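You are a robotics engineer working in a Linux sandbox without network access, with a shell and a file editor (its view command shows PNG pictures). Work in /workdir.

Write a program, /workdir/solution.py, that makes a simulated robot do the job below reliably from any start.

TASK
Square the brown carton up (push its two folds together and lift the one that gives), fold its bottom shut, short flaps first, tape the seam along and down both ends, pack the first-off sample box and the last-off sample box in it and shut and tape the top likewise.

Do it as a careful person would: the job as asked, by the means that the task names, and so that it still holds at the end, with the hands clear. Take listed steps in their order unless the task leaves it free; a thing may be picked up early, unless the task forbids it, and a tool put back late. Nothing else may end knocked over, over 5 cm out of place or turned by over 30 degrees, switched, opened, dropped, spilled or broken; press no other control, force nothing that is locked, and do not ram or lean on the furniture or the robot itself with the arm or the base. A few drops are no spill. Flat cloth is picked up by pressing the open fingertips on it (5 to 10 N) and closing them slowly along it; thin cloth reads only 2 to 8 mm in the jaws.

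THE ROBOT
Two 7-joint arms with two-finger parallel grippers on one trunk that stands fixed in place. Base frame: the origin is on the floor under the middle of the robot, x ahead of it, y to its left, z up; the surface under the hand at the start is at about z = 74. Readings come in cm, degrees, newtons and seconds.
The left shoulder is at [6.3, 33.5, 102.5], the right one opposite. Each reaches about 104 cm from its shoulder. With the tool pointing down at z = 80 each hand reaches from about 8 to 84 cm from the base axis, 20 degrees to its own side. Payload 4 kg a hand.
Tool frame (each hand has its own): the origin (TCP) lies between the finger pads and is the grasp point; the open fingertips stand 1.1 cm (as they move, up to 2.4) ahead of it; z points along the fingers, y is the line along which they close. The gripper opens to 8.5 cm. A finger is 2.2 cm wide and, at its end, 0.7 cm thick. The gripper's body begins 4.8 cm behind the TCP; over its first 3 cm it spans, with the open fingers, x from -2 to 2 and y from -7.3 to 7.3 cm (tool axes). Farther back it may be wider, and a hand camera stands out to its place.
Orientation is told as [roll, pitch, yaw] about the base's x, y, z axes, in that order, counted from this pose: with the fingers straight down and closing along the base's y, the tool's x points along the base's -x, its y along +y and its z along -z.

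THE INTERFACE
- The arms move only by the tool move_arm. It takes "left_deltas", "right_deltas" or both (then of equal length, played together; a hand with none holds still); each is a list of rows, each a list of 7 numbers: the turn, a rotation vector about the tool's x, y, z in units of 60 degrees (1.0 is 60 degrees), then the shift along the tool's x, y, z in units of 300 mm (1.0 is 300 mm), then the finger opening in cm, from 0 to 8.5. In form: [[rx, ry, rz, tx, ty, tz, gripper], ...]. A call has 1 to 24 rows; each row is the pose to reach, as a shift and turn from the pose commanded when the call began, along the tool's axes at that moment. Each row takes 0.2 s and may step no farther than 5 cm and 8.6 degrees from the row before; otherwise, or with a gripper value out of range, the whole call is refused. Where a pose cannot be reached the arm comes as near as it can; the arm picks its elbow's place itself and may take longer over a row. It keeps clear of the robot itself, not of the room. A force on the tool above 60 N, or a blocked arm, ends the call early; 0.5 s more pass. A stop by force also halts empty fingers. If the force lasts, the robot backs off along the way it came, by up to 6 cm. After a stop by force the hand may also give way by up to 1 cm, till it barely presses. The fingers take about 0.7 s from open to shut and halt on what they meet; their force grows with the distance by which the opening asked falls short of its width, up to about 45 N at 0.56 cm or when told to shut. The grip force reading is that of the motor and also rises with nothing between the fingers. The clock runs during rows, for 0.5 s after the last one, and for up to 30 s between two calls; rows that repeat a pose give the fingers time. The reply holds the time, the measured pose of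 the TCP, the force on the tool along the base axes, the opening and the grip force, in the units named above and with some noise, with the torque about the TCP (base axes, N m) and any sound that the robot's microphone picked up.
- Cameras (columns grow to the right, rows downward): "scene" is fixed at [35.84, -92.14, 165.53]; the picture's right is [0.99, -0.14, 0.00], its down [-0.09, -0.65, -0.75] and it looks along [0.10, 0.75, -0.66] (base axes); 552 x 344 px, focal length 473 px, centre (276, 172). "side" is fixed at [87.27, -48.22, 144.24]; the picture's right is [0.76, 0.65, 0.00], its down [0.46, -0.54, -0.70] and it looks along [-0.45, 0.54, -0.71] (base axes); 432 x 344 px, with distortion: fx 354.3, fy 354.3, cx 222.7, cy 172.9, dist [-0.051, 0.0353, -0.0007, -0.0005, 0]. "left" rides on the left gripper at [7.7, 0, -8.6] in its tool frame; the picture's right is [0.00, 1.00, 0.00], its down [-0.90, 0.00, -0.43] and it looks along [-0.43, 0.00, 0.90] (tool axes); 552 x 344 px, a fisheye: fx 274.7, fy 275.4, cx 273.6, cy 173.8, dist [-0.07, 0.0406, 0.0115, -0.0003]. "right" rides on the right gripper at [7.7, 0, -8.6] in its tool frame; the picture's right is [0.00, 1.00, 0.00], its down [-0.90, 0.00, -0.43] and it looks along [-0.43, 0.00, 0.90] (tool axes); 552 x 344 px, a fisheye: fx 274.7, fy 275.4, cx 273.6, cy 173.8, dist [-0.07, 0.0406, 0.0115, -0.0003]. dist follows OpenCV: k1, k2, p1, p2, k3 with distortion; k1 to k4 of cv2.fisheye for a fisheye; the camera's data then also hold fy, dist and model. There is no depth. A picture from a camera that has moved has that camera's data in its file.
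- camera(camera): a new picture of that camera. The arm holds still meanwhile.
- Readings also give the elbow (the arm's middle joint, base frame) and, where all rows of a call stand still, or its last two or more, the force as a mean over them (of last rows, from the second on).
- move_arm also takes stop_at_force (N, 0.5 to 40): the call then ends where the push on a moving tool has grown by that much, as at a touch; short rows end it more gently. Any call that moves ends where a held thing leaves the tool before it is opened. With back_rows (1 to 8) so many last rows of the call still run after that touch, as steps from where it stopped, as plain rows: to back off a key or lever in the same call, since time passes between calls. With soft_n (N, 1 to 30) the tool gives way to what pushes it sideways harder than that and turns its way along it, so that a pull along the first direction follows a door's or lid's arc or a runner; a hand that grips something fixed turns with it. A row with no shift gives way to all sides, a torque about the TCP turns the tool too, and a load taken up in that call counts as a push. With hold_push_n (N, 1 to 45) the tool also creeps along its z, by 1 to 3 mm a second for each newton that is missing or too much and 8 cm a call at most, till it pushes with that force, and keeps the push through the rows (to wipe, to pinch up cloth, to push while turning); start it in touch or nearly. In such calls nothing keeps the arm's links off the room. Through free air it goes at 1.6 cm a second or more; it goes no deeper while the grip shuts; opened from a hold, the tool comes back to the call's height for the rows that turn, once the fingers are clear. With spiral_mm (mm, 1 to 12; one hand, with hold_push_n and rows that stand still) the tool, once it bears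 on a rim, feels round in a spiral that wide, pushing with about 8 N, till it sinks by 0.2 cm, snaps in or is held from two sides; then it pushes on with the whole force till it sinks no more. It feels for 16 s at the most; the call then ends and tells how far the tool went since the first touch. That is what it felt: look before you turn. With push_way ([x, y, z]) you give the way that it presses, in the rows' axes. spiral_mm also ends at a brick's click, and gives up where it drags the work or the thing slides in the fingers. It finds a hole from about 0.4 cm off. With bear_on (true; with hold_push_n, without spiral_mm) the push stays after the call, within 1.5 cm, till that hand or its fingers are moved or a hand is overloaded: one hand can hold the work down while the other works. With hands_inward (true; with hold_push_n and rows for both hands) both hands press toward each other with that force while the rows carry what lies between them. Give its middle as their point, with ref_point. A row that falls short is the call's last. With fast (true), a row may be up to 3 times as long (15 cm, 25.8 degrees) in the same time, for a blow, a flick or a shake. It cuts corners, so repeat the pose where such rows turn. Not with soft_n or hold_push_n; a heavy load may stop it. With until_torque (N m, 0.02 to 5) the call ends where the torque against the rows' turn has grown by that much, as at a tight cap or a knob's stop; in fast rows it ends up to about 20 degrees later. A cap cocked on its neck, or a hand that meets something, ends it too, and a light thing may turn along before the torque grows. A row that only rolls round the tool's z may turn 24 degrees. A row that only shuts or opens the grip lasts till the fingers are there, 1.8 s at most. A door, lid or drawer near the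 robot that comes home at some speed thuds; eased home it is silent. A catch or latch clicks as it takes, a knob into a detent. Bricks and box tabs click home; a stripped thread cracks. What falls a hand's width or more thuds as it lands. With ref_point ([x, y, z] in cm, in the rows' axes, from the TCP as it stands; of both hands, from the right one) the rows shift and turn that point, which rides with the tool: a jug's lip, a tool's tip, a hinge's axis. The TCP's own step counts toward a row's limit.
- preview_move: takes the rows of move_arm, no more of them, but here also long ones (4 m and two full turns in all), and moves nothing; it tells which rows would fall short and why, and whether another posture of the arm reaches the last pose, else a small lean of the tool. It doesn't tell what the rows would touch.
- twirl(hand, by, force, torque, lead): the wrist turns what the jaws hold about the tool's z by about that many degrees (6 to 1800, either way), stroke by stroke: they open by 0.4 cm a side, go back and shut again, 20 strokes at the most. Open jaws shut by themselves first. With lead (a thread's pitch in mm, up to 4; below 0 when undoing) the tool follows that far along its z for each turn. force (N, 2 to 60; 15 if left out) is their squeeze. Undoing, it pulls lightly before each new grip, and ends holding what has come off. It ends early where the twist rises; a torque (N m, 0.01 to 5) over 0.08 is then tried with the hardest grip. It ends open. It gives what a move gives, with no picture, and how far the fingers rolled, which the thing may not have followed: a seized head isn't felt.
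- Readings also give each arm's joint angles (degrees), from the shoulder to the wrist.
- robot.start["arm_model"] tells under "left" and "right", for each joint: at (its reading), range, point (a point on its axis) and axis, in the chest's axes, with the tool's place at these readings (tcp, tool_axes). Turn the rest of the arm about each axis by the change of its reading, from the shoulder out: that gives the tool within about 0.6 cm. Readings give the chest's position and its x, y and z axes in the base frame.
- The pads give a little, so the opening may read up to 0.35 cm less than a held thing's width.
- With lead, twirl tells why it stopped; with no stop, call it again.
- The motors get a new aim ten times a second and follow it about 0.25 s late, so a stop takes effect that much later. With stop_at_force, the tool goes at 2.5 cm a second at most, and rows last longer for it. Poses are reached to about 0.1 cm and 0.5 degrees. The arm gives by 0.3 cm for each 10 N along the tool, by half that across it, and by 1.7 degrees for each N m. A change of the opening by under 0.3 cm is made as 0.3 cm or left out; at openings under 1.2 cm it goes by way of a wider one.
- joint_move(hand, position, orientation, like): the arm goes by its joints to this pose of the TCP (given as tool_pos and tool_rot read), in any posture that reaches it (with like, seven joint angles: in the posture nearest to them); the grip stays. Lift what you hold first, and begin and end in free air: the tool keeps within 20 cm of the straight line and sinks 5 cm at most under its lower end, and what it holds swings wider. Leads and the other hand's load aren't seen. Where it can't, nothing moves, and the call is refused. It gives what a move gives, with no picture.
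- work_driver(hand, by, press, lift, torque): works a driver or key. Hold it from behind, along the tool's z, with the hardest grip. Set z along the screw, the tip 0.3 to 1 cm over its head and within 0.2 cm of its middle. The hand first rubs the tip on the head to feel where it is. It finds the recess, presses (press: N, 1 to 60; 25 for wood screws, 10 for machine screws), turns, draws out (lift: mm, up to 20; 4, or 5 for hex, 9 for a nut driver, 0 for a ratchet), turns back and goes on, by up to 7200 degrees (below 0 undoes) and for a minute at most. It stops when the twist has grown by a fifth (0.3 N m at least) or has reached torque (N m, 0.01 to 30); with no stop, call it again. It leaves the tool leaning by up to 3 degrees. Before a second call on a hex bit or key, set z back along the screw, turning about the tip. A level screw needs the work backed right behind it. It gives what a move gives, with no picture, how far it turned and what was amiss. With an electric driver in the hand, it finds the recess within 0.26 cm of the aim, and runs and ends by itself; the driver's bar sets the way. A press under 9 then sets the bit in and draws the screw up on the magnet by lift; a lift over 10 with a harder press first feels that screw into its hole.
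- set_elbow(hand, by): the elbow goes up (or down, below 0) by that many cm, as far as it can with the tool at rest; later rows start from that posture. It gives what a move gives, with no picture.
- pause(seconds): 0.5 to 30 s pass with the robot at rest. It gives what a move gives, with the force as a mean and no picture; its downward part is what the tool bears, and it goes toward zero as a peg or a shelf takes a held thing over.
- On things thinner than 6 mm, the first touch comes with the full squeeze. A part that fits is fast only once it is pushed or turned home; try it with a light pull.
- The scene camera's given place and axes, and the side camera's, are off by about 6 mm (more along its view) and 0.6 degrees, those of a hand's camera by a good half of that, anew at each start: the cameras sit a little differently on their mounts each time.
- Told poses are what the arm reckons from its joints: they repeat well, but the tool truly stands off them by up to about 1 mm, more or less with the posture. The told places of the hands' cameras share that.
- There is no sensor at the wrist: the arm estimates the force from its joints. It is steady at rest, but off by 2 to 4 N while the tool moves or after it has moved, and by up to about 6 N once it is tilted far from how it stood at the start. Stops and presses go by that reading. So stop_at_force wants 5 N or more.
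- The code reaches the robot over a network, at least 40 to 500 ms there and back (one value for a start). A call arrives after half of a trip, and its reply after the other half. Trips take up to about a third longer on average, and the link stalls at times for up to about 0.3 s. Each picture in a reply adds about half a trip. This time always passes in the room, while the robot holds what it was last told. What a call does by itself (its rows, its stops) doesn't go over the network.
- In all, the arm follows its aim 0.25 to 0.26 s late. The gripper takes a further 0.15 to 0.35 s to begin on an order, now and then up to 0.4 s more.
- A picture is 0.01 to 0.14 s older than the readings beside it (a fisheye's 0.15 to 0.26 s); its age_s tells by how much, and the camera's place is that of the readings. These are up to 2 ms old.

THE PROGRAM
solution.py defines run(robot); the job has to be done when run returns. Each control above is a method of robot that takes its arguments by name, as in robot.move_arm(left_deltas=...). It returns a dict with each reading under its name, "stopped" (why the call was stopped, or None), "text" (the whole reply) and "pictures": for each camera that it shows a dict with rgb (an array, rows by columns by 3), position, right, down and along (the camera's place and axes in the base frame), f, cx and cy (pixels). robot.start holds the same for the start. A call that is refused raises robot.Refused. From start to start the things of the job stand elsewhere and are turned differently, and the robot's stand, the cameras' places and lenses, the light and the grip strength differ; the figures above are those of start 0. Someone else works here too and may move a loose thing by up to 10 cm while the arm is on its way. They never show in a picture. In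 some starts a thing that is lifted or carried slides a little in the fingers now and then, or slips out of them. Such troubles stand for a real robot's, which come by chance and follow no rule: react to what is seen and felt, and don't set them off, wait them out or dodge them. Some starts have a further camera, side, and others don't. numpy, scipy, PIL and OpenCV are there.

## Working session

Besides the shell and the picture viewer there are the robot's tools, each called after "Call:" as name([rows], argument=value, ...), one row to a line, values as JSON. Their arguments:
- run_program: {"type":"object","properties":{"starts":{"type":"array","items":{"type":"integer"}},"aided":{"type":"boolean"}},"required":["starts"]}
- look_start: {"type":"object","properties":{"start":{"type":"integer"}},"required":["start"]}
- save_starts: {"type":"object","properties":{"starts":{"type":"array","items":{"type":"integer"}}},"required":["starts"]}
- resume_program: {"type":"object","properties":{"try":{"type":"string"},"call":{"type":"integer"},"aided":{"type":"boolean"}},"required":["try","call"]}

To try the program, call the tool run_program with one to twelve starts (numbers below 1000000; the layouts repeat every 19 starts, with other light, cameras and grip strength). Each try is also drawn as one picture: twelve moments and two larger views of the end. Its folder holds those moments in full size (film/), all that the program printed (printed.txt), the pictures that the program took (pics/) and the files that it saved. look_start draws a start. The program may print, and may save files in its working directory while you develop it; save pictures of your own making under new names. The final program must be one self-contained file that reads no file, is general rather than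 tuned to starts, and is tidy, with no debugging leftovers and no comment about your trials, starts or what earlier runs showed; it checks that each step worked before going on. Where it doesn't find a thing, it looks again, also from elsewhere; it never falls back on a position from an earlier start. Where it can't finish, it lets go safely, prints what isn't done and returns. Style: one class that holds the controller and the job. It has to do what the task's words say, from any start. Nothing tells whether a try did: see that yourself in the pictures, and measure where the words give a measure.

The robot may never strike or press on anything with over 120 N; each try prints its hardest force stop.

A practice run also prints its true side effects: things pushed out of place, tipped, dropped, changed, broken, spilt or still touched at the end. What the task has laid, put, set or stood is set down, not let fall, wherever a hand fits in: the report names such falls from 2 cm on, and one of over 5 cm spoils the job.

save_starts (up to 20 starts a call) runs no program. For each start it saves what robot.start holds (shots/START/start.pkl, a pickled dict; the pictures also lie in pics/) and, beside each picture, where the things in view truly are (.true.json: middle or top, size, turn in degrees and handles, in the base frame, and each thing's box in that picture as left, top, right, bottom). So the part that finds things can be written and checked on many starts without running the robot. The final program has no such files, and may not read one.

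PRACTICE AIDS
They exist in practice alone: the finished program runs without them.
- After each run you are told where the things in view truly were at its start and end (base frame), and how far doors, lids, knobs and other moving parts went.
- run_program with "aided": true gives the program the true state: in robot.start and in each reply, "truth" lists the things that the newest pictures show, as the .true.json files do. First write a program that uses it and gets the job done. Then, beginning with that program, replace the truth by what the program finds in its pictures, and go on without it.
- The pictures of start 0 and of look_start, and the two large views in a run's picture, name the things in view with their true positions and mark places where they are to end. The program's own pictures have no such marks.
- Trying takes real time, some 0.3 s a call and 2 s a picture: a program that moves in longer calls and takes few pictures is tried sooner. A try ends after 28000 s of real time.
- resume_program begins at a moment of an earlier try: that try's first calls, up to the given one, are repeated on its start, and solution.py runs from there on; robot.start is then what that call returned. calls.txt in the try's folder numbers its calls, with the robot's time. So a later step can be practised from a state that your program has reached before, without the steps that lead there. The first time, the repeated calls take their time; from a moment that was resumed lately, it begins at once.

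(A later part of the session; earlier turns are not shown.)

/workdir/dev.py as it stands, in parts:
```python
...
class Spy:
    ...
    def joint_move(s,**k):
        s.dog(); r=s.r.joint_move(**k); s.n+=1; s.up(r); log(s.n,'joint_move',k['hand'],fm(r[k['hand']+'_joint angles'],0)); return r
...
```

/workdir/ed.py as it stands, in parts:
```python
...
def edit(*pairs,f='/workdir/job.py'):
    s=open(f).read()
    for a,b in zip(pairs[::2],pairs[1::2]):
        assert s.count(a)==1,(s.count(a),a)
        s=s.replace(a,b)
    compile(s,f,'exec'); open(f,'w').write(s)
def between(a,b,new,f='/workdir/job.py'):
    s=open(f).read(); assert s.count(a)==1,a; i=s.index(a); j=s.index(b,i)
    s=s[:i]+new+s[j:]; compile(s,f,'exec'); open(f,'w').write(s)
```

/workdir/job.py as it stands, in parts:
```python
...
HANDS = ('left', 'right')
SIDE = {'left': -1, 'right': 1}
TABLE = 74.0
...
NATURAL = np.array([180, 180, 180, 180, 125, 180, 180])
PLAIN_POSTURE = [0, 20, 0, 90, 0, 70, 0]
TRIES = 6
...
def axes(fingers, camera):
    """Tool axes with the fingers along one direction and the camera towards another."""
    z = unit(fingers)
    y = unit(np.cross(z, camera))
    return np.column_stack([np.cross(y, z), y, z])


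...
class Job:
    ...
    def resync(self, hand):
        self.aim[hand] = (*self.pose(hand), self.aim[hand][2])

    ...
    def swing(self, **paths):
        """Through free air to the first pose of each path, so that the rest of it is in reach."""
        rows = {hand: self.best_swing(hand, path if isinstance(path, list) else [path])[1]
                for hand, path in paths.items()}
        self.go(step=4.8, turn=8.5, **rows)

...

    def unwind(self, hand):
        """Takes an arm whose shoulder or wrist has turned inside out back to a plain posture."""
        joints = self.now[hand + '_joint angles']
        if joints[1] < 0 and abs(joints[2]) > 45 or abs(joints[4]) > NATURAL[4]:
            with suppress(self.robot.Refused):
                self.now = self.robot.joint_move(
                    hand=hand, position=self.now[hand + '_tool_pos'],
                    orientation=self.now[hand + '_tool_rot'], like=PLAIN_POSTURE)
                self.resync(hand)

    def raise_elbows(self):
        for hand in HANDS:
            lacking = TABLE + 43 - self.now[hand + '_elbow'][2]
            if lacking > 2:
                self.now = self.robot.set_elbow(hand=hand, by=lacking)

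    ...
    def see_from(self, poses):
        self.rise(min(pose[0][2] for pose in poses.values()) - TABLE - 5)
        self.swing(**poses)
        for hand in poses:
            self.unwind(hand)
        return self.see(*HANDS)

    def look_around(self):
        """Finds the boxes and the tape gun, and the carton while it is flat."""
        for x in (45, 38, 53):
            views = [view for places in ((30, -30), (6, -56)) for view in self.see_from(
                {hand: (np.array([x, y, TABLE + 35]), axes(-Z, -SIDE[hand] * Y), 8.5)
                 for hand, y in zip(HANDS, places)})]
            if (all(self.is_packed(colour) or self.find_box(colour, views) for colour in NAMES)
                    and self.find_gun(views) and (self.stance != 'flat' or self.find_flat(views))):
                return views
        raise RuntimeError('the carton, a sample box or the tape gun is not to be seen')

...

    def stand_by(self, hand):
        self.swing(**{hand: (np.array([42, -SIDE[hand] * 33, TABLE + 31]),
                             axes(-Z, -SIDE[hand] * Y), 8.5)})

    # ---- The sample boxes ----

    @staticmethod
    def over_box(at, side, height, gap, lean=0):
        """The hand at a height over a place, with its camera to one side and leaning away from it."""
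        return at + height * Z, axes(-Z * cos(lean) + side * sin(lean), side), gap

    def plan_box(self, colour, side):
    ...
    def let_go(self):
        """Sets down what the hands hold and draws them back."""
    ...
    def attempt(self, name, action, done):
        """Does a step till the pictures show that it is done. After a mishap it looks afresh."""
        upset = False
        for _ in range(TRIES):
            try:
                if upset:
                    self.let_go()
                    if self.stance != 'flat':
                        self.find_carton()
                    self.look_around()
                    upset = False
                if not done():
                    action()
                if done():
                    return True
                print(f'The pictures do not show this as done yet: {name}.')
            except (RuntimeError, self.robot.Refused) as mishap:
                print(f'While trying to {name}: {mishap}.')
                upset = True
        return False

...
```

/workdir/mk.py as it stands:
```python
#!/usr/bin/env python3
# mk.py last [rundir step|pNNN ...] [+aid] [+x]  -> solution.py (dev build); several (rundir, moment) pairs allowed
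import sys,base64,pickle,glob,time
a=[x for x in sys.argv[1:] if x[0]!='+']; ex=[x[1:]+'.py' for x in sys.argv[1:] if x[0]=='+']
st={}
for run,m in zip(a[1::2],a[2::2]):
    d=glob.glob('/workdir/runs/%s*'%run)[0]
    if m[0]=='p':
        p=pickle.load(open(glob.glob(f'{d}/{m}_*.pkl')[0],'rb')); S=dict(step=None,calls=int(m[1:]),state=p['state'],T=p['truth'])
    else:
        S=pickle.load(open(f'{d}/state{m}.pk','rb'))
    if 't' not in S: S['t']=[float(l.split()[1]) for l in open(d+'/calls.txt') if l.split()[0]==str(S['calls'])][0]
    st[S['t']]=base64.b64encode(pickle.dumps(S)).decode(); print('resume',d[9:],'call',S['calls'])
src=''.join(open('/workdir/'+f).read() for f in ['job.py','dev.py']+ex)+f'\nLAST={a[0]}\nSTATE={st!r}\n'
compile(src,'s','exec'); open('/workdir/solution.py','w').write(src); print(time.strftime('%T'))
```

```bash
cd /workdir; grep -h set_elbow runs/034_*/log.txt | head -12; for r in 034_start3 034_start4; do echo $r; grep -E "view_carton|stand_by" runs/$r/log.txt | grep -v ">>" | sed -e 's/ .*|| / /' | awk '{printf "%s | ", $0} NR%2==0{print ""}' | head -24; done
```

```text
298 set_elbow left 37.1,60.5,109.6 -> 37.8,56.5,116.8 -35,71,-54,86,-20,78,48
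299 set_elbow right 33.6,-64.7,104.5 -> 35.5,-59.2,117.1 -40,70,-51,81,-18,89,50
311 set_elbow left 37.7,58.8,112.5 -> 38.2,56.1,116.5 -34,71,-53,86,-16,72,61
312 set_elbow right 34.1,-63.5,109.6 -> 35.6,-59.5,116.4 -41,71,-51,82,-13,81,63
224 set_elbow left 37.5,58.0,114.8 -> 37.8,56.4,116.9 -35,71,-54,86,-21,79,48
225 set_elbow right 33.9,-64.5,103.8 -> 35.6,-59.4,116.4 -41,71,-53,80,-17,89,48
237 set_elbow left 37.8,58.8,112.2 -> 38.3,56.1,116.4 -34,71,-53,85,-16,73,61
238 set_elbow right 34.4,-63.4,109.0 -> 36.1,-58.7,116.8 -40,71,-49,81,-15,82,64
205 set_elbow left 36.6,61.9,102.5 -> 37.8,56.9,116.3 -36,72,-55,86,-19,78,47
206 set_elbow right 33.7,-64.6,105.3 -> 35.4,-59.7,116.5 -41,71,-53,81,-17,89,49
218 set_elbow left 37.9,58.7,112.2 -> 38.4,56.0,116.3 -34,72,-53,85,-15,73,60
219 set_elbow right 33.8,-63.8,109.3 -> 35.6,-59.1,117.2 -40,70,-49,83,-15,81,65
034_start3
11 l 25,23,2,80,-12,76,-98 r 29,8,18,100,-14,68,-109 | 73 l 7,23,3,88,-1,69,-4 r -12,12,17,104,-4,64,48 | 
74 l 31,23,12,80,-16,77,-94 r 24,8,11,100,-13,68,-110 | 82 l 48,25,17,86,-8,71,-119 r 34,16,18,98,-5,66,-104 | 
83 l 32,22,9,80,-15,75,-98 r 29,6,20,102,-13,68,-107 | 101 l -22,15,-13,102,-18,68,-74 r 2,15,-10,101,-20,61,-2 | 
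102 l 3,20,-21,82,-4,76,-100 r 24,9,2,96,-10,69,-121 | 113 l -35,62,-56,80,-27,88,41 r -34,55,-36,77,-34,103,53 | 
114 l 12,21,-17,73,-5,84,-105 r 8,6,-9,91,-9,78,-117 | 123 l 12,16,-16,91,-15,65,-113 r 8,13,-8,94,-19,69,-98 | 
124 l 10,20,-17,73,-5,84,-105 r 11,6,-6,92,-9,78,-117 | 140 l 28,38,-29,56,17,90,-50 r -21,37,-5,94,-49,100,92 | 
141 l 11,20,-16,73,-5,84,-104 r 27,6,12,92,-11,78,-116 | 151 l 14,39,-27,53,13,92,-66 r 74,-5,20,113,11,56,-28 | 
152 l 5,30,-26,60,2,93,-84 r 53,-1,20,98,-4,72,-158 | 156 r 17,7,20,98,-3,75,-86 | 
206 l -37,51,-118,115,59,68,148 r -54,11,-34,95,6,75,37 | 207 l -19,26,-60,82,10,75,10 r -28,2,-62,96,-2,72,-158 | 
208 l 4,30,-29,60,3,94,-84 r -28,2,-62,96,-2,72,-158 | 218 l 17,19,-17,84,2,76,-124 r -43,43,-96,94,32,76,38 | 
219 l 10,21,-20,73,-4,84,-106 r -25,9,-47,90,-3,77,-123 | 231 l -56,54,-77,110,-8,45,84 r -64,56,-77,105,-5,56,87 | 
232 l 10,22,-18,80,-4,76,-104 r -11,9,-32,98,-5,69,-120 | 244 l -54,55,-75,108,-8,45,85 r -62,55,-72,104,-8,56,92 | 
245 l 12,22,-16,82,-5,74,-103 r -7,9,-26,100,-6,66,-119 | 249 r -17,9,-19,97,3,75,-93 | 
265 l 14,22,-12,82,-7,74,-101 r -8,9,-28,100,-6,66,-120 | 269 r -18,9,-20,97,3,75,-93 | 
285 l 36,21,20,83,-19,76,-91 r -9,9,-29,100,-6,66,-120 | 294 l 38,19,18,99,-29,59,-97 r -8,19,-29,101,-12,56,-103 | 
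295 l 35,21,19,83,-19,76,-91 r -6,9,-25,100,-7,66,-119 | 311 l 43,36,4,65,-3,78,-39 r -41,51,-40,94,-31,81,81 | 
312 l 35,22,19,83,-19,77,-91 r 17,7,1,101,-11,67,-114 | 322 l 29,37,5,63,-7,82,-54 r 108,-3,56,122,14,43,-31 | 
323 l 24,28,9,71,-15,84,-69 r 83,0,51,109,-5,61,-155 | 327 r 33,8,39,99,-6,75,-83 | 
377 l -43,37,-99,122,50,40,160 r -34,10,-21,108,4,63,30 | 378 l -9,23,-40,90,2,64,20 r 0,3,-34,106,-3,61,-158 | 
379 l 12,29,-12,70,-5,83,-77 r 0,3,-34,106,-3,61,-158 | 034_start4
11 l 25,28,-12,72,-5,76,-113 r 1,6,1,102,-11,70,-99 | 53 l -10,31,-24,78,13,73,-15 | 
54 l 25,29,-13,71,-5,76,-114 r 2,6,2,102,-11,70,-98 | 62 l 37,25,2,85,-1,70,-125 r 28,16,11,98,-3,66,-106 | 
63 l 19,24,-11,79,-7,75,-105 r 23,6,13,102,-13,68,-107 | 80 l -40,19,-38,100,-9,66,-83 r -5,15,-18,101,-17,61,-5 | 
81 l -8,24,-40,82,4,76,-108 r 17,9,-5,96,-9,69,-122 | 92 l -40,80,-88,80,1,81,16 r -33,54,-32,77,-36,105,55 | 
93 l -3,25,-42,72,6,84,-114 r 10,6,-6,91,-10,78,-117 | 102 l -5,21,-42,89,-3,64,-123 r 10,13,-5,94,-19,69,-98 | 
103 l -2,25,-40,72,5,85,-114 r 13,5,-3,92,-10,78,-116 | 119 l 21,43,-50,54,32,94,-60 r -18,38,0,93,-49,103,94 | 
120 l -3,25,-42,72,6,84,-114 r 31,5,17,92,-12,78,-114 | 130 l 8,43,-48,53,27,95,-74 r 79,-5,25,113,12,56,-29 | 
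131 l -4,35,-48,59,14,95,-92 r 57,-1,24,99,-3,72,-158 | 135 r 20,8,24,98,-4,75,-86 | 
```

```bash
cd /workdir; cat ed.py; cat > e.py <<'E'
exec(open('ed.py').read())
between('    def unwind(self, hand):','    def raise_elbows(self):','')
edit('''        self.swing(**poses)
        for hand in poses:
            self.unwind(hand)
''','''        self.swing(**poses)
''',
'''    def stand_by(self, hand):
        self.swing(**{hand: (np.array([42, -SIDE[hand] * 33, TABLE + 31]),
                             axes(-Z, -SIDE[hand] * Y), 8.5)})
''','''    def stand_by(self, hand):
        """Draws a hand aside, and unwinds its arm if it has strayed from the plain posture."""
        self.swing(**{hand: (np.array([44, -SIDE[hand] * 35, TABLE + 32]),
                             axes(-Z, -SIDE[hand] * Y), 8.5)})
        if abs(self.now[hand + '_joint angles'] - PLAIN_POSTURE).max() > 45:
            with suppress(self.robot.Refused):
                self.now = self.robot.joint_move(
                    hand=hand, position=self.now[hand + '_tool_pos'],
                    orientation=self.now[hand + '_tool_rot'], like=PLAIN_POSTURE.tolist())
                self.resync(hand)
''',
'PLAIN_POSTURE = [0, 20, 0, 90, 0, 70, 0]','PLAIN_POSTURE = np.array([0, 10, 0, 95, 0, 75, -90])',
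'for x in (45, 38, 53):','for x in (45, 53, 40):',
'''                    self.let_go()
                    if self.stance != 'flat':
''','''                    self.let_go()
                    for hand in HANDS:
                        self.stand_by(hand)
                    if self.stance != 'flat':
''')
E
python3 e.py; ./mk.py 16
```

```text
import sys
def edit(*pairs,f='/workdir/job.py'):
    s=open(f).read()
    for a,b in zip(pairs[::2],pairs[1::2]):
        assert s.count(a)==1,(s.count(a),a)
        s=s.replace(a,b)
    compile(s,f,'exec'); open(f,'w').write(s)
def between(a,b,new,f='/workdir/job.py'):
    s=open(f).read(); assert s.count(a)==1,a; i=s.index(a); j=s.index(b,i)
    s=s[:i]+new+s[j:]; compile(s,f,'exec'); open(f,'w').write(s)
17:35:09
```

Call:
run_program(starts=[2,4,8,11,14,15,17,1,10,12], aided=true)

```text
start 2: the program ran to its end; ended at 928 s after 377 calls; force stops 0; side effects: none; picture: runs/037_start2/film.png
truly, at the start (base frame, cm): brown carton middle [35.5, -13.6, 74.2], turned -69.0 degrees; first-off sample box middle [41.3, 3.1, 77.4], turned -35.0 degrees; brown carton inside top [31.3, -15.2, 81.3], turned -69.0 degrees; last-off sample box middle [38.7, 18.6, 77.4], turned 14.0 degrees; brown carton back wall middle [40.5, -26.7, 75.1], turned to 178.0 degrees (shut 90.0, open 0.0); brown carton back top flap middle [48.5, -23.6, 75.1], turned to 0.0 degrees (shut 90.0, open 0.0); brown carton front top flap middle [43.5, -10.5, 74.2], turned to 0.0 degrees (shut 90.0, open 0.0); brown carton left wall middle [34.4, -10.8, 74.8], turned to 2.0 degrees (shut 90.0, open 0.0); brown carton left top flap middle [42.1, -7.8, 74.8], turned to 0.0 degrees (shut 90.0, open 0.0); brown carton right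 wall middle [41.5, -29.5, 74.4], turned to 2.0 degrees (shut 90.0, open 0.0); brown carton right top flap middle [49.2, -26.5, 74.4], turned to -0.0 degrees (shut 90.0, open 0.0); brown carton back bottom flap middle [32.4, -29.7, 75.1], turned to 0.0 degrees (shut 90.0, open 0.0); brown carton front bottom flap middle [27.4, -16.7, 74.2], turned to 0.0 degrees (shut 90.0, open 0.0); brown carton left bottom flap middle [26.7, -13.7, 74.8], turned to 0.0 degrees (shut 90.0, open 0.0); brown carton right bottom flap middle [33.8, -32.4, 74.4], turned to -0.0 degrees (shut 90.0, open 0.0); leaflet middle [72.7, -12.5, 87.3], turned -80.0 degrees
truly, at the end (base frame, cm): brown carton middle [46.7, -6.2, 79.2], turned -150.0 degrees; first-off sample box middle [47.1, 2.3, 78.1], turned -150.0 degrees; brown carton inside top [43.1, 0.0, 74.8], turned -150.0 degrees; last-off sample box middle [39.5, -2.1, 78.1], turned 30.0 degrees; brown carton right top flap middle [37.4, -3.3, 83.9], turned to 89.9 degrees (shut 90.0, open 0.0); brown carton left top flap middle [48.9, 3.3, 83.9], turned to 89.9 degrees (shut 90.0, open 0.0); brown carton front top flap middle [44.9, -3.1, 84.3], turned to 90.3 degrees (shut 90.0, open 0.0); brown carton back top flap middle [41.3, 3.1, 84.3], turned to 90.0 degrees (shut 90.0, open 0.0); brown carton right wall middle [34.3, -5.0, 79.2], turned to 89.6 degrees (shut 90.0, open 0.0); brown carton left wall middle [51.9, 5.1, 79.2], turned to 89.6 degrees (shut 90.0, open 0.0); brown carton back wall middle [39.5, 6.2, 79.2], turned to 90.4 degrees (shut 90.0, open 0.0); brown carton right bottom flap middle [37.4, -3.3, 74.5], turned to 89.7 degrees (shut 90.0, open 0.0); brown carton left bottom flap middle [48.9, 3.3, 74.5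], turned to 89.7 degrees (shut 90.0, open 0.0); brown carton front bottom flap middle [44.9, -3.1, 74.2], turned to 90.0 degrees (shut 90.0, open 0.0); brown carton back bottom flap middle [41.3, 3.1, 74.2], turned to 90.0 degrees (shut 90.0, open 0.0); leaflet middle [72.7, -12.5, 87.3], turned -80.0 degrees
truly, parts that move: brown carton back wall turns from 90 (shut) to 0 (open) degrees: 178 at the start, 45.5 to 178 on the way, 90.4 at the end; brown carton back top flap turns from 90 (shut) to 0 (open) degrees: 0 at the start, 0 to 90 on the way, 90 at the end; brown carton front top flap turns from 90 (shut) to 0 (open) degrees: 0 at the start, 0 to 90.3 on the way, 90.3 at the end; brown carton left wall turns from 90 (shut) to 0 (open) degrees: 2 at the start, 2 to 134.5 on the way, 89.6 at the end; brown carton left top flap turns from 90 (shut) to 0 (open) degrees: 0 at the start, 0 to 105.1 on the way, 89.9 at the end; brown carton right wall turns from 90 (shut) to 0 (open) degrees: 2 at the start, 2 to 134.5 on the way, 89.6 at the end; brown carton right top flap turns from 90 (shut) to 0 (open) degrees: -0 at the start, -0 to 104.3 on the way, 89.9 at the end; brown carton back bottom flap turns from 90 (shut) to 0 (open) degrees: 0 at the start, 0 to 90.3 on the way, 90 at the end

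start 4: the program ran to its end; ended at 892 s after 383 calls; force stops 0; side effects: none; picture: runs/037_start4/film.png
truly, at the start (base frame, cm): brown carton middle [41.1, -8.3, 74.2], turned -62.0 degrees; first-off sample box middle [43.0, 8.0, 77.4], turned -16.0 degrees; brown carton inside top [37.2, -10.5, 81.3], turned -62.0 degrees; last-off sample box middle [57.5, 12.1, 77.4], turned 158.0 degrees; brown carton back wall middle [47.7, -20.6, 75.1], turned to 178.0 degrees (shut 90.0, open 0.0); brown carton right wall middle [49.2, -23.3, 74.4], turned to 2.0 degrees (shut 90.0, open 0.0); brown carton back top flap middle [55.3, -16.5, 75.1], turned to 0.0 degrees (shut 90.0, open 0.0); brown carton back bottom flap middle [40.1, -24.7, 75.1], turned to 0.0 degrees (shut 90.0, open 0.0); brown carton right bottom flap middle [41.9, -27.2, 74.4], turned to -0.0 degrees (shut 90.0, open 0.0); leaflet middle [75.4, -19.7, 87.3], turned -91.0 degrees; brown carton front top flap middle [48.7, -4.2, 74.2], turned to 0.0 degrees (shut 90.0, open 0.0); brown carton left wall middle [39.6, -5.7, 74.8], turned to 2.0 degrees (shut 90.0, open 0.0); brown carton front bottom flap middle [33.5, -12.4, 74.2], turned to 0.0 degrees (shut 90.0, open 0.0); brown carton left top flap middle [46.9, -1.8, 74.8], turned to 0.0 degrees (shut 90.0, open 0.0); brown carton left bottom flap middle [32.4, -9.6, 74.8], turned to 0.0 degrees (shut 90.0, open 0.0); red tape gun middle [52.9, -55.2, 76.9], turned 12.0 degrees
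truly, at the end (base frame, cm): brown carton middle [46.6, -6.4, 79.2], turned -150.0 degrees; first-off sample box middle [46.3, 1.7, 78.1], turned -150.0 degrees; brown carton inside top [43.0, -0.2, 74.8], turned -150.0 degrees; last-off sample box middle [39.5, -2.0, 78.1], turned -150.0 degrees; brown carton right top flap middle [37.2, -3.5, 83.9], turned to 89.9 degrees (shut 90.0, open 0.0); brown carton left top flap middle [48.7, 3.1, 83.9], turned to 89.9 degrees (shut 90.0, open 0.0); brown carton front top flap middle [44.8, -3.3, 84.3], turned to 90.2 degrees (shut 90.0, open 0.0); brown carton back top flap middle [41.1, 3.0, 84.3], turned to 90.2 degrees (shut 90.0, open 0.0); brown carton right wall middle [34.1, -5.2, 79.2], turned to 89.8 degrees (shut 90.0, open 0.0); brown carton left wall middle [51.8, 4.9, 79.2], turned to 89.8 degrees (shut 90.0, open 0.0); brown carton back wall middle [39.3, 6.1, 79.2], turned to 90.2 degrees (shut 90.0, open 0.0); brown carton left bottom flap middle [48.7, 3.1, 74.5], turned to 89.7 degrees (shut 90.0, open 0.0); brown carton front bottom flap middle [44.8, -3.3, 74.2], turned to 90.0 degrees (shut 90.0, open 0.0); brown carton back bottom flap middle [41.1, 3.0, 74.2], turned to 90.0 degrees (shut 90.0, open 0.0); leaflet middle [75.4, -19.7, 87.3], turned -91.0 degrees
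truly, parts that move: brown carton back wall turns from 90 (shut) to 0 (open) degrees: 178 at the start, 45.2 to 178 on the way, 90.2 at the end; brown carton right wall turns from 90 (shut) to 0 (open) degrees: 2 at the start, 2 to 134.8 on the way, 89.8 at the end; brown carton back top flap turns from 90 (shut) to 0 (open) degrees: 0 at the start, -0.4 to 90.2 on the way, 90.2 at the end; brown carton back bottom flap turns from 90 (shut) to 0 (open) degrees: 0 at the start, 0 to 90.3 on the way, 90 at the end; brown carton right bottom flap turns from 90 (shut) to 0 (open) degrees: -0 at the start, -0 to 111.9 on the way, 89.7 at the end; brown carton front top flap turns from 90 (shut) to 0 (open) degrees: 0 at the start, -0.2 to 90.3 on the way, 90.2 at the end; brown carton left wall turns from 90 (shut) to 0 (open) degrees: 2 at the start, 2 to 134.8 on the way, 89.8 at the end; brown carton front bottom flap turns from 90 (shut) to 0 (open) degrees: 0 at the start, -0.2 to 90.3 on the way, 90 at the end

start 8: the program ran to its end; ended at 1627 s after 684 calls; force stops 0; side effects: none; picture: runs/037_start8/film.png
truly, at the start (base frame, cm): brown carton middle [56.1, -2.6, 74.2], turned -106.0 degrees; first-off sample box middle [43.5, 25.0, 77.4], turned -2.0 degrees; brown carton inside top [51.9, -1.4, 81.3], turned -106.0 degrees; last-off sample box middle [49.2, 13.7, 77.4], turned 87.0 degrees; brown carton back wall middle [52.3, -16.1, 75.1], turned to 178.0 degrees (shut 90.0, open 0.0); brown carton right wall middle [51.5, -19.0, 74.4], turned to 2.0 degrees (shut 90.0, open 0.0); brown carton back bottom flap middle [44.0, -13.7, 75.1], turned to 0.0 degrees (shut 90.0, open 0.0); brown carton back top flap middle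 [60.6, -18.4, 75.1], turned to 0.0 degrees (shut 90.0, open 0.0); brown carton right bottom flap middle [43.5, -16.7, 74.4], turned to -0.0 degrees (shut 90.0, open 0.0); brown carton right top flap middle [59.4, -21.2, 74.4], turned to -0.0 degrees (shut 90.0, open 0.0); brown carton left bottom flap middle [49.0, 2.6, 74.8], turned to 0.0 degrees (shut 90.0, open 0.0); brown carton front bottom flap middle [47.8, -0.2, 74.2], turned to 0.0 degrees (shut 90.0, open 0.0); brown carton left wall middle [57.0, 0.3, 74.8], turned to 2.0 degrees (shut 90.0, open 0.0); brown carton front top flap middle [64.4, -5.0, 74.2], turned to 0.0 degrees (shut 90.0, open 0.0); red tape gun middle [47.5, -43.3, 76.9], turned 12.0 degrees; brown carton left top flap middle [64.9, -2.0, 74.8], turned to 0.0 degrees (shut 90.0, open 0.0)
truly, at the end (base frame, cm): brown carton middle [46.1, -6.4, 79.2], turned -151.0 degrees; first-off sample box middle [46.0, 1.6, 78.1], turned -151.0 degrees; brown carton inside top [42.6, -0.1, 74.8], turned -151.0 degrees; last-off sample box middle [39.0, -2.3, 78.1], turned 29.0 degrees; brown carton left top flap middle [48.3, 3.1, 83.9], turned to 89.9 degrees (shut 90.0, open 0.0); brown carton right top flap middle [36.8, -3.4, 83.9], turned to 89.9 degrees (shut 90.0, open 0.0); brown carton back top flap middle [40.8, 3.0, 84.3], turned to 90.2 degrees (shut 90.0, open 0.0); brown carton front top flap middle [44.3, -3.3, 84.3], turned to 90.2 degrees (shut 90.0, open 0.0); brown carton left wall middle [51.4, 4.9, 79.2], turned to 89.9 degrees (shut 90.0, open 0.0); brown carton right wall middle [33.7, -5.1, 79.2], turned to 89.9 degrees (shut 90.0, open 0.0); brown carton back wall middle [39.0, 6.1, 79.2], turned to 90.1 degrees (shut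 90.0, open 0.0); brown carton left bottom flap middle [48.3, 3.1, 74.5], turned to 89.7 degrees (shut 90.0, open 0.0); brown carton right bottom flap middle [36.8, -3.4, 74.5], turned to 89.7 degrees (shut 90.0, open 0.0); brown carton back bottom flap middle [40.8, 3.0, 74.2], turned to 90.0 degrees (shut 90.0, open 0.0); brown carton front bottom flap middle [44.3, -3.3, 74.2], turned to 90.0 degrees (shut 90.0, open 0.0); leaflet middle [80.7, -1.5, 87.3], turned -98.0 degrees
truly, parts that move: brown carton back wall turns from 90 (shut) to 0 (open) degrees: 178 at the start, 45 to 178 on the way, 90.1 at the end; brown carton right wall turns from 90 (shut) to 0 (open) degrees: 2 at the start, 2 to 135 on the way, 89.9 at the end; brown carton back bottom flap turns from 90 (shut) to 0 (open) degrees: 0 at the start, 0 to 90.3 on the way, 90 at the end; brown carton back top flap turns from 90 (shut) to 0 (open) degrees: 0 at the start, 0 to 90.3 on the way, 90.2 at the end; brown carton right bottom flap turns from 90 (shut) to 0 (open) degrees: -0 at the start, -0 to 113.6 on the way, 89.7 at the end; brown carton right top flap turns from 90 (shut) to 0 (open) degrees: -0 at the start, -0 to 105.8 on the way, 89.9 at the end; brown carton left bottom flap turns from 90 (shut) to 0 (open) degrees: 0 at the start, 0 to 111.4 on the way, 89.7 at the end; brown carton front bottom flap turns from 90 (shut) to 0 (open) degrees: 0 at the start, 0 to 90.3 on the way, 90 at the end
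While trying to move the boxes out of the way: the first-off sample box is not in the fingers.
While trying to tape the top: the tape gun has slid in the fingers.
While trying to tape the top: the tape gun has slid in the fingers.
While trying to tape the top: the tape gun is not in the fingers.
The pictures do not show this as done yet: tape the top.
While trying to tape the top: the tape gun is not in the fingers.

start 11: the program ran to its end; ended at 864 s after 375 calls; force stops 0; side effects: none; picture: runs/037_start11/film.png
truly, at the start (base frame, cm): brown carton middle [51.2, -8.1, 74.2], turned -109.0 degrees; first-off sample box middle [49.8, 23.5, 77.4], turned -60.0 degrees; brown carton inside top [47.0, -6.6, 81.3], turned -109.0 degrees; last-off sample box middle [39.8, 9.2, 77.4], turned 14.0 degrees; brown carton back bottom flap middle [38.5, -18.6, 75.1], turned to 0.0 degrees (shut 90.0, open 0.0); brown carton back wall middle [46.7, -21.3, 75.1], turned to 178.0 degrees (shut 90.0, open 0.0); brown carton right bottom flap middle [38.0, -21.6, 74.4], turned to -0.0 degrees (shut 90.0, open 0.0); brown carton right wall middle [45.8, -24.2, 74.4], turned to 2.0 degrees (shut 90.0, open 0.0); brown carton back top flap middle [54.9, -24.1, 75.1], turned to 0.0 degrees (shut 90.0, open 0.0); brown carton front bottom flap middle [43.0, -5.3, 74.2], turned to 0.0 degrees (shut 90.0, open 0.0); brown carton right top flap middle [53.6, -26.8, 74.4], turned to -0.0 degrees (shut 90.0, open 0.0); brown carton left bottom flap middle [44.3, -2.6, 74.8], turned to 0.0 degrees (shut 90.0, open 0.0); brown carton left wall middle [52.1, -5.2, 74.8], turned to 2.0 degrees (shut 90.0, open 0.0); brown carton front top flap middle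 [59.4, -10.8, 74.2], turned to 0.0 degrees (shut 90.0, open 0.0); brown carton left top flap middle [60.0, -7.8, 74.8], turned to 0.0 degrees (shut 90.0, open 0.0)
truly, at the end (base frame, cm): brown carton middle [46.7, -6.4, 79.2], turned -150.0 degrees; first-off sample box middle [46.3, 1.8, 78.1], turned -150.0 degrees; brown carton inside top [43.1, -0.2, 74.8], turned -150.0 degrees; last-off sample box middle [39.4, -2.1, 78.1], turned 30.0 degrees; brown carton right top flap middle [37.3, -3.5, 83.9], turned to 89.8 degrees (shut 90.0, open 0.0); brown carton left top flap middle [48.8, 3.1, 83.9], turned to 89.8 degrees (shut 90.0, open 0.0); brown carton front top flap middle [44.9, -3.3, 84.3], turned to 90.1 degrees (shut 90.0, open 0.0); brown carton back top flap middle [41.2, 2.9, 84.3], turned to 90.1 degrees (shut 90.0, open 0.0); brown carton right wall middle [34.2, -5.3, 79.2], turned to 89.7 degrees (shut 90.0, open 0.0); brown carton left wall middle [51.8, 4.9, 79.2], turned to 89.7 degrees (shut 90.0, open 0.0); brown carton back wall middle [39.4, 6.0, 79.2], turned to 90.3 degrees (shut 90.0, open 0.0); brown carton left bottom flap middle [48.8, 3.1, 74.5], turned to 89.7 degrees (shut 90.0, open 0.0); brown carton front bottom flap middle [44.9, -3.3, 74.2], turned to 90.0 degrees (shut 90.0, open 0.0); brown carton back bottom flap middle [41.2, 2.9, 74.2], turned to 90.0 degrees (shut 90.0, open 0.0)
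truly, parts that move: brown carton back bottom flap turns from 90 (shut) to 0 (open) degrees: 0 at the start, 0 to 90.3 on the way, 90 at the end; brown carton back wall turns from 90 (shut) to 0 (open) degrees: 178 at the start, 45 to 178 on the way, 90.3 at the end; brown carton right bottom flap turns from 90 (shut) to 0 (open) degrees: -0 at the start, -0 to 113.1 on the way, 89.7 at the end; brown carton right wall turns from 90 (shut) to 0 (open) degrees: 2 at the start, 2 to 135 on the way, 89.7 at the end; brown carton back top flap turns from 90 (shut) to 0 (open) degrees: 0 at the start, -0.5 to 90.1 on the way, 90.1 at the end; brown carton front bottom flap turns from 90 (shut) to 0 (open) degrees: 0 at the start, -0.5 to 90.3 on the way, 90 at the end; brown carton right top flap turns from 90 (shut) to 0 (open) degrees: -0 at the start, -0 to 105.2 on the way, 89.8 at the end; brown carton left bottom flap turns from 90 (shut) to 0 (open) degrees: 0 at the start, 0 to 110.9 on the way, 89.7 at the end

start 14: the program ran to its end; ended at 1052 s after 424 calls; force stops 1, the hardest at 60 N; side effects: none; picture: runs/037_start14/film.png
truly, at the start (base frame, cm): brown carton middle [51.1, -7.4, 74.2], turned -96.0 degrees; first-off sample box middle [40.2, 11.1, 77.4], turned 1.0 degrees; brown carton inside top [46.7, -6.9, 81.3], turned -96.0 degrees; last-off sample box middle [55.5, 20.7, 77.4], turned 162.0 degrees; brown carton back bottom flap middle [41.1, -20.4, 75.1], turned to 0.0 degrees (shut 90.0, open 0.0); brown carton back wall middle [49.7, -21.3, 75.1], turned to 178.0 degrees (shut 90.0, open 0.0); brown carton front bottom flap middle [42.5, -6.5, 74.2], turned to 0.0 degrees (shut 90.0, open 0.0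); brown carton left bottom flap middle [43.2, -3.5, 74.8], turned to 0.0 degrees (shut 90.0, open 0.0); brown carton back top flap middle [58.3, -22.2, 75.1], turned to 0.0 degrees (shut 90.0, open 0.0); brown carton left wall middle [51.4, -4.4, 74.8], turned to 2.0 degrees (shut 90.0, open 0.0); brown carton front top flap middle [59.7, -8.2, 74.2], turned to 0.0 degrees (shut 90.0, open 0.0); brown carton left top flap middle [59.6, -5.2, 74.8], turned to 0.0 degrees (shut 90.0, open 0.0)
truly, at the end (base frame, cm): brown carton middle [38.8, 5.9, 86.1], turned -151.0 degrees; first-off sample box middle [40.1, 29.0, 77.4], turned 0.0 degrees; last-off sample box middle [53.0, 28.9, 77.4], turned 180.0 degrees; brown carton front bottom flap middle [40.2, 3.5, 93.4], turned to 52.4 degrees (shut 90.0, open 0.0); brown carton back bottom flap middle [44.5, -4.1, 93.4], turned to 52.4 degrees (shut 90.0, open 0.0); brown carton right bottom flap middle [36.6, -3.6, 91.0], turned to 87.0 degrees (shut 90.0, open 0.0); brown carton left bottom flap middle [48.1, 2.9, 91.0], turned to 87.0 degrees (shut 90.0, open 0.0); brown carton right wall middle [33.5, -5.3, 86.1], turned to 89.9 degrees (shut 90.0, open 0.0); brown carton back wall middle [45.8, -6.6, 86.1], turned to 90.1 degrees (shut 90.0, open 0.0); brown carton left wall middle [51.2, 4.6, 86.1], turned to 89.9 degrees (shut 90.0, open 0.0); brown carton right top flap middle [33.4, -5.3, 77.9], turned to -0.0 degrees (shut 90.0, open 0.0); red tape gun middle [42.8, -27.0, 76.9], turned -99.0 degrees; brown carton front top flap middle [38.8, 5.9, 77.5], turned to -0.2 degrees (shut 90.0, open 0.0); brown carton back top flap middle [45.8, -6.6, 77.5], turned to 0.3 degrees (shut 90.0, open 0.0); brown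 carton left top flap middle [51.2, 4.6, 77.9], turned to 0.0 degrees (shut 90.0, open 0.0); leaflet middle [76.2, -5.7, 87.3], turned -102.0 degrees
truly, parts that move: brown carton back bottom flap turns from 90 (shut) to 0 (open) degrees: 0 at the start, 0 to 90.3 on the way, 52.4 at the end; brown carton back wall turns from 90 (shut) to 0 (open) degrees: 178 at the start, 45 to 178 on the way, 90.1 at the end; brown carton front bottom flap turns from 90 (shut) to 0 (open) degrees: 0 at the start, -0.4 to 90.3 on the way, 52.4 at the end; brown carton left bottom flap turns from 90 (shut) to 0 (open) degrees: 0 at the start, 0 to 112.9 on the way, 87 at the end; brown carton back top flap turns from 90 (shut) to 0 (open) degrees: 0 at the start, -0.1 to 3.2 on the way, 0.3 at the end; brown carton left wall turns from 90 (shut) to 0 (open) degrees: 2 at the start, 2 to 135 on the way, 89.9 at the end; brown carton front top flap turns from 90 (shut) to 0 (open) degrees: 0 at the start, -1 to 1.1 on the way, -0.2 at the end; brown carton left top flap turns from 90 (shut) to 0 (open) degrees: 0 at the start, 0 to 0 on the way, 0 at the end
While trying to tape the bottom: the tape gun has slid in the fingers.
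While trying to tape the bottom: the tape gun has slid in the fingers.
While trying to tape the bottom: the tape gun is not in the fingers.
While trying to tape the bottom: the tape gun has slid in the fingers.
While trying to tape the bottom: the tape gun is not in the fingers.
While trying to tape the bottom: the tape gun is not in the fingers.

start 15: the program ran to its end; ended at 1022 s after 432 calls; force stops 0; side effects: none; picture: runs/037_start15/film.png
truly, at the start (base frame, cm): brown carton middle [49.2, -5.3, 74.2], turned -98.0 degrees; first-off sample box middle [32.6, 16.9, 77.4], turned -65.0 degrees; brown carton inside top [44.8, -4.7, 81.3], turned -98.0 degrees; last-off sample box middle [50.3, 10.3, 77.4], turned 28.0 degrees; brown carton back wall middle [47.1, -19.2, 75.1], turned to 178.0 degrees (shut 90.0, open 0.0); brown carton back top flap middle [55.7, -20.4, 75.1], turned to 0.0 degrees (shut 90.0, open 0.0); brown carton back bottom flap middle [38.6, -17.9, 75.1], turned to 0.0 degrees (shut 90.0, open 0.0); brown carton front top flap middle [57.7, -6.6, 74.2], turned to 0.0 degrees (shut 90.0, open 0.0); brown carton left wall middle [49.6, -2.4, 74.8], turned to 2.0 degrees (shut 90.0, open 0.0); brown carton left top flap middle [57.8, -3.6, 74.8], turned to 0.0 degrees (shut 90.0, open 0.0); brown carton front bottom flap middle [40.6, -4.1, 74.2], turned to 0.0 degrees (shut 90.0, open 0.0); brown carton left bottom flap middle [41.5, -1.2, 74.8], turned to 0.0 degrees (shut 90.0, open 0.0); red tape gun middle [47.1, -49.0, 76.9], turned -11.0 degrees; leaflet middle [77.4, -4.5, 87.3], turned -96.0 degrees
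truly, at the end (base frame, cm): brown carton middle [46.6, -6.2, 79.2], turned -150.0 degrees; first-off sample box middle [47.0, 2.3, 78.1], turned -150.0 degrees; brown carton inside top [43.0, 0.0, 74.8], turned -150.0 degrees; last-off sample box middle [39.3, -2.2, 78.1], turned 30.0 degrees; brown carton left top flap middle [48.7, 3.4, 83.9], turned to 90.0 degrees (shut 90.0, open 0.0); brown carton right top flap middle [37.2, -3.3, 83.9], turned to 90.0 degrees (shut 90.0, open 0.0); brown carton back top flap middle [41.1, 3.2, 84.3], turned to 90.3 degrees (shut 90.0, open 0.0); brown carton front top flap middle [44.8, -3.1, 84.3], turned to 90.3 degrees (shut 90.0, open 0.0); brown carton left wall middle [51.7, 5.2, 79.2], turned to 89.8 degrees (shut 90.0, open 0.0); brown carton right wall middle [34.2, -5.1, 79.2], turned to 89.8 degrees (shut 90.0, open 0.0); brown carton back wall middle [39.3, 6.2, 79.2], turned to 90.2 degrees (shut 90.0, open 0.0); brown carton left bottom flap middle [48.7, 3.4, 74.5], turned to 89.7 degrees (shut 90.0, open 0.0); brown carton back bottom flap middle [41.1, 3.2, 74.2], turned to 90.0 degrees (shut 90.0, open 0.0); brown carton front bottom flap middle [44.8, -3.1, 74.2], turned to 90.0 degrees (shut 90.0, open 0.0); leaflet middle [77.4, -4.5, 87.3], turned -96.0 degrees
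truly, parts that move: brown carton back wall turns from 90 (shut) to 0 (open) degrees: 178 at the start, 45.3 to 178 on the way, 90.2 at the end; brown carton back top flap turns from 90 (shut) to 0 (open) degrees: 0 at the start, -0.2 to 90.3 on the way, 90.3 at the end; brown carton back bottom flap turns from 90 (shut) to 0 (open) degrees: 0 at the start, 0 to 90.3 on the way, 90 at the end; brown carton front top flap turns from 90 (shut) to 0 (open) degrees: 0 at the start, -0.2 to 90.3 on the way, 90.3 at the end; brown carton left wall turns from 90 (shut) to 0 (open) degrees: 2 at the start, 2 to 134.7 on the way, 89.8 at the end; brown carton left top flap turns from 90 (shut) to 0 (open) degrees: 0 at the start, 0 to 105.8 on the way, 90 at the end; brown carton front bottom flap turns from 90 (shut) to 0 (open) degrees: 0 at the start, -0.3 to 90.3 on the way, 90 at the end; brown carton left bottom flap turns from 90 (shut) to 0 (open) degrees: 0 at the start, 0 to 112.8 on the way, 89.7 at the end
While trying to tape the bottom: the tape gun is not in the fingers.

start 17: the program ran to its end; ended at 921 s after 378 calls; force stops 0; side effects: none; picture: runs/037_start17/film.png
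truly, at the start (base frame, cm): brown carton middle [46.3, -13.1, 74.2], turned -97.0 degrees; first-off sample box middle [57.8, 2.6, 77.4], turned 50.0 degrees; brown carton inside top [41.9, -12.5, 81.3], turned -97.0 degrees; last-off sample box middle [39.2, 15.6, 77.4], turned 33.0 degrees; brown carton back wall middle [44.6, -27.0, 75.1], turned to 178.0 degrees (shut 90.0, open 0.0); brown carton back top flap middle [53.2, -28.0, 75.1], turned to 0.0 degrees (shut 90.0, open 0.0); brown carton back bottom flap middle [36.0, -25.9, 75.1], turned to 0.0 degrees (shut 90.0, open 0.0); brown carton front top flap middle [54.9, -14.2, 74.2], turned to 0.0 degrees (shut 90.0, open 0.0); brown carton left wall middle [46.7, -10.1, 74.8], turned to 2.0 degrees (shut 90.0, open 0.0); brown carton left top flap middle [54.9, -11.1, 74.8], turned to 0.0 degrees (shut 90.0, open 0.0); brown carton front bottom flap middle [37.8, -12.0, 74.2], turned to 0.0 degrees (shut 90.0, open 0.0); brown carton left bottom flap middle [38.5, -9.1, 74.8], turned to 0.0 degrees (shut 90.0, open 0.0); leaflet middle [77.1, -14.4, 87.3], turned -95.0 degrees; red tape gun middle [43.0, -53.6, 76.9], turned -13.0 degrees
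truly, at the end (base frame, cm): brown carton middle [46.6, -6.1, 79.2], turned -150.0 degrees; first-off sample box middle [46.6, 2.0, 78.1], turned -150.0 degrees; brown carton inside top [43.0, 0.1, 74.8], turned -150.0 degrees; last-off sample box middle [39.7, -2.0, 78.1], turned 30.0 degrees; brown carton left top flap middle [48.7, 3.4, 83.9], turned to 90.0 degrees (shut 90.0, open 0.0); brown carton right top flap middle [37.3, -3.2, 83.9], turned to 90.0 degrees (shut 90.0, open 0.0); brown carton front top flap middle [44.8, -3.0, 84.3], turned to 90.3 degrees (shut 90.0, open 0.0); brown carton back top flap middle [41.2, 3.2, 84.3], turned to 90.3 degrees (shut 90.0, open 0.0); brown carton left wall middle [51.8, 5.2, 79.2], turned to 89.8 degrees (shut 90.0, open 0.0); brown carton right wall middle [34.2, -5.0, 79.2], turned to 89.8 degrees (shut 90.0, open 0.0); brown carton back wall middle [39.4, 6.3, 79.2], turned to 90.2 degrees (shut 90.0, open 0.0); brown carton left bottom flap middle [48.7, 3.4, 74.5], turned to 89.7 degrees (shut 90.0, open 0.0); brown carton back bottom flap middle [41.2, 3.2, 74.2], turned to 90.0 degrees (shut 90.0, open 0.0); brown carton front bottom flap middle [44.8, -3.0, 74.2], turned to 90.0 degrees (shut 90.0, open 0.0); leaflet middle [77.1, -14.4, 87.3], turned -95.0 degrees
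truly, parts that move: brown carton back wall turns from 90 (shut) to 0 (open) degrees: 178 at the start, 46.2 to 178 on the way, 90.2 at the end; brown carton back top flap turns from 90 (shut) to 0 (open) degrees: 0 at the start, 0 to 90.3 on the way, 90.3 at the end; brown carton back bottom flap turns from 90 (shut) to 0 (open) degrees: 0 at the start, 0 to 90.3 on the way, 90 at the end; brown carton front top flap turns from 90 (shut) to 0 (open) degrees: 0 at the start, -0.4 to 90.3 on the way, 90.3 at the end; brown carton left wall turns from 90 (shut) to 0 (open) degrees: 2 at the start, 2 to 133.8 on the way, 89.8 at the end; brown carton left top flap turns from 90 (shut) to 0 (open) degrees: 0 at the start, 0 to 106.1 on the way, 90 at the end; brown carton front bottom flap turns from 90 (shut) to 0 (open) degrees: 0 at the start, 0 to 90.3 on the way, 90 at the end; brown carton left bottom flap turns from 90 (shut) to 0 (open) degrees: 0 at the start, 0 to 112.7 on the way, 89.7 at the end

start 1: the program ran to its end; ended at 976 s after 436 calls; force stops 0; side effects: none; picture: runs/037_start1/film.png
truly, at the start (base frame, cm): brown carton middle [46.4, 3.7, 74.2], turned -125.0 degrees; first-off sample box middle [27.6, -16.5, 77.4], turned 121.0 degrees; brown carton inside top [42.7, 6.2, 81.3], turned -125.0 degrees; last-off sample box middle [38.4, 20.7, 77.4], turned 56.0 degrees; brown carton back top flap middle [45.6, -12.7, 75.1], turned to 0.0 degrees (shut 90.0, open 0.0); brown carton right top flap middle [43.5, -15.0, 74.4], turned to -0.0 degrees (shut 90.0, open 0.0); brown carton back wall middle [38.5, -7.8, 75.1], turned to 178.0 degrees (shut 90.0, open 0.0); brown carton front top flap middle [53.5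, -1.2, 74.2], turned to 0.0 degrees (shut 90.0, open 0.0); brown carton right wall middle [36.7, -10.3, 74.4], turned to 2.0 degrees (shut 90.0, open 0.0); brown carton left top flap middle [54.9, 1.5, 74.8], turned to 0.0 degrees (shut 90.0, open 0.0); leaflet middle [78.0, -7.1, 87.3], turned -91.0 degrees; brown carton left wall middle [48.1, 6.2, 74.8], turned to 2.0 degrees (shut 90.0, open 0.0); brown carton back bottom flap middle [31.4, -2.9, 75.1], turned to 0.0 degrees (shut 90.0, open 0.0); brown carton left bottom flap middle [41.3, 10.9, 74.8], turned to 0.0 degrees (shut 90.0, open 0.0); brown carton front bottom flap middle [39.3, 8.6, 74.2], turned to 0.0 degrees (shut 90.0, open 0.0); red tape gun middle [41.4, -50.5, 76.9], turned 16.0 degrees
truly, at the end (base frame, cm): brown carton middle [46.7, -6.3, 79.2], turned -150.0 degrees; first-off sample box middle [46.6, 2.1, 78.1], turned 30.0 degrees; brown carton inside top [43.1, 0.0, 74.8], turned -150.0 degrees; last-off sample box middle [39.6, -2.1, 78.1], turned 30.0 degrees; brown carton left top flap middle [48.8, 3.3, 83.9], turned to 90.0 degrees (shut 90.0, open 0.0); brown carton right top flap middle [37.3, -3.3, 83.9], turned to 90.0 degrees (shut 90.0, open 0.0); brown carton back top flap middle [41.2, 3.1, 84.3], turned to 90.3 degrees (shut 90.0, open 0.0); brown carton front top flap middle [44.9, -3.2, 84.3], turned to 90.3 degrees (shut 90.0, open 0.0); brown carton left wall middle [51.9, 5.1, 79.2], turned to 89.7 degrees (shut 90.0, open 0.0); brown carton right wall middle [34.2, -5.1, 79.2], turned to 89.7 degrees (shut 90.0, open 0.0); brown carton back wall middle [39.4, 6.2, 79.2], turned to 90.3 degrees (shut 90.0, open 0.0); brown carton left bottom flap middle [48.8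, 3.3, 74.5], turned to 89.7 degrees (shut 90.0, open 0.0); brown carton back bottom flap middle [41.2, 3.1, 74.2], turned to 90.0 degrees (shut 90.0, open 0.0); brown carton front bottom flap middle [44.9, -3.2, 74.2], turned to 90.0 degrees (shut 90.0, open 0.0); leaflet middle [78.0, -7.1, 87.3], turned -91.0 degrees
truly, parts that move: brown carton back top flap turns from 90 (shut) to 0 (open) degrees: 0 at the start, -0.1 to 90.3 on the way, 90.3 at the end; brown carton right top flap turns from 90 (shut) to 0 (open) degrees: -0 at the start, -0 to 101.1 on the way, 90 at the end; brown carton back wall turns from 90 (shut) to 0 (open) degrees: 178 at the start, 45 to 178 on the way, 90.3 at the end; brown carton front top flap turns from 90 (shut) to 0 (open) degrees: 0 at the start, 0 to 90.3 on the way, 90.3 at the end; brown carton right wall turns from 90 (shut) to 0 (open) degrees: 2 at the start, 2 to 135 on the way, 89.7 at the end; brown carton left top flap turns from 90 (shut) to 0 (open) degrees: 0 at the start, 0 to 107.1 on the way, 90 at the end; brown carton left wall turns from 90 (shut) to 0 (open) degrees: 2 at the start, 2 to 135 on the way, 89.7 at the end; brown carton back bottom flap turns from 90 (shut) to 0 (open) degrees: 0 at the start, 0 to 90.3 on the way, 90 at the end
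While trying to tape the top: the tape gun has slid in the fingers.

start 10: the program ran to its end; ended at 974 s after 373 calls; force stops 0; side effects: none; picture: runs/037_start10/film.png
truly, at the start (base frame, cm): brown carton middle [39.4, -13.1, 74.2], turned -80.0 degrees; first-off sample box middle [49.5, 3.8, 77.4], turned -112.0 degrees; brown carton inside top [35.0, -13.9, 81.3], turned -80.0 degrees; last-off sample box middle [36.1, 14.5, 77.4], turned -124.0 degrees; brown carton right top flap middle [50.5, -28.4, 74.4], turned to -0.0 degrees (shut 90.0, open 0.0); brown carton back top flap middle [50.3, -25.4, 75.1], turned to 0.0 degrees (shut 90.0, open 0.0); brown carton right wall middle [42.4, -29.9, 74.4], turned to 2.0 degrees (shut 90.0, open 0.0); red tape gun middle [59.1, -52.9, 76.9], turned 6.0 degrees; brown carton back wall middle [41.8, -26.9, 75.1], turned to 178.0 degrees (shut 90.0, open 0.0); brown carton right bottom flap middle [34.3, -31.3, 74.4], turned to -0.0 degrees (shut 90.0, open 0.0); brown carton back bottom flap middle [33.3, -28.4, 75.1], turned to 0.0 degrees (shut 90.0, open 0.0); leaflet middle [73.5, -13.6, 87.3], turned -79.0 degrees; brown carton front top flap middle [47.9, -11.6, 74.2], turned to 0.0 degrees (shut 90.0, open 0.0); brown carton left top flap middle [46.9, -8.7, 74.8], turned to 0.0 degrees (shut 90.0, open 0.0); brown carton left wall middle [38.8, -10.2, 74.8], turned to 2.0 degrees (shut 90.0, open 0.0); brown carton front bottom flap middle [30.9, -14.7, 74.2], turned to 0.0 degrees (shut 90.0, open 0.0)
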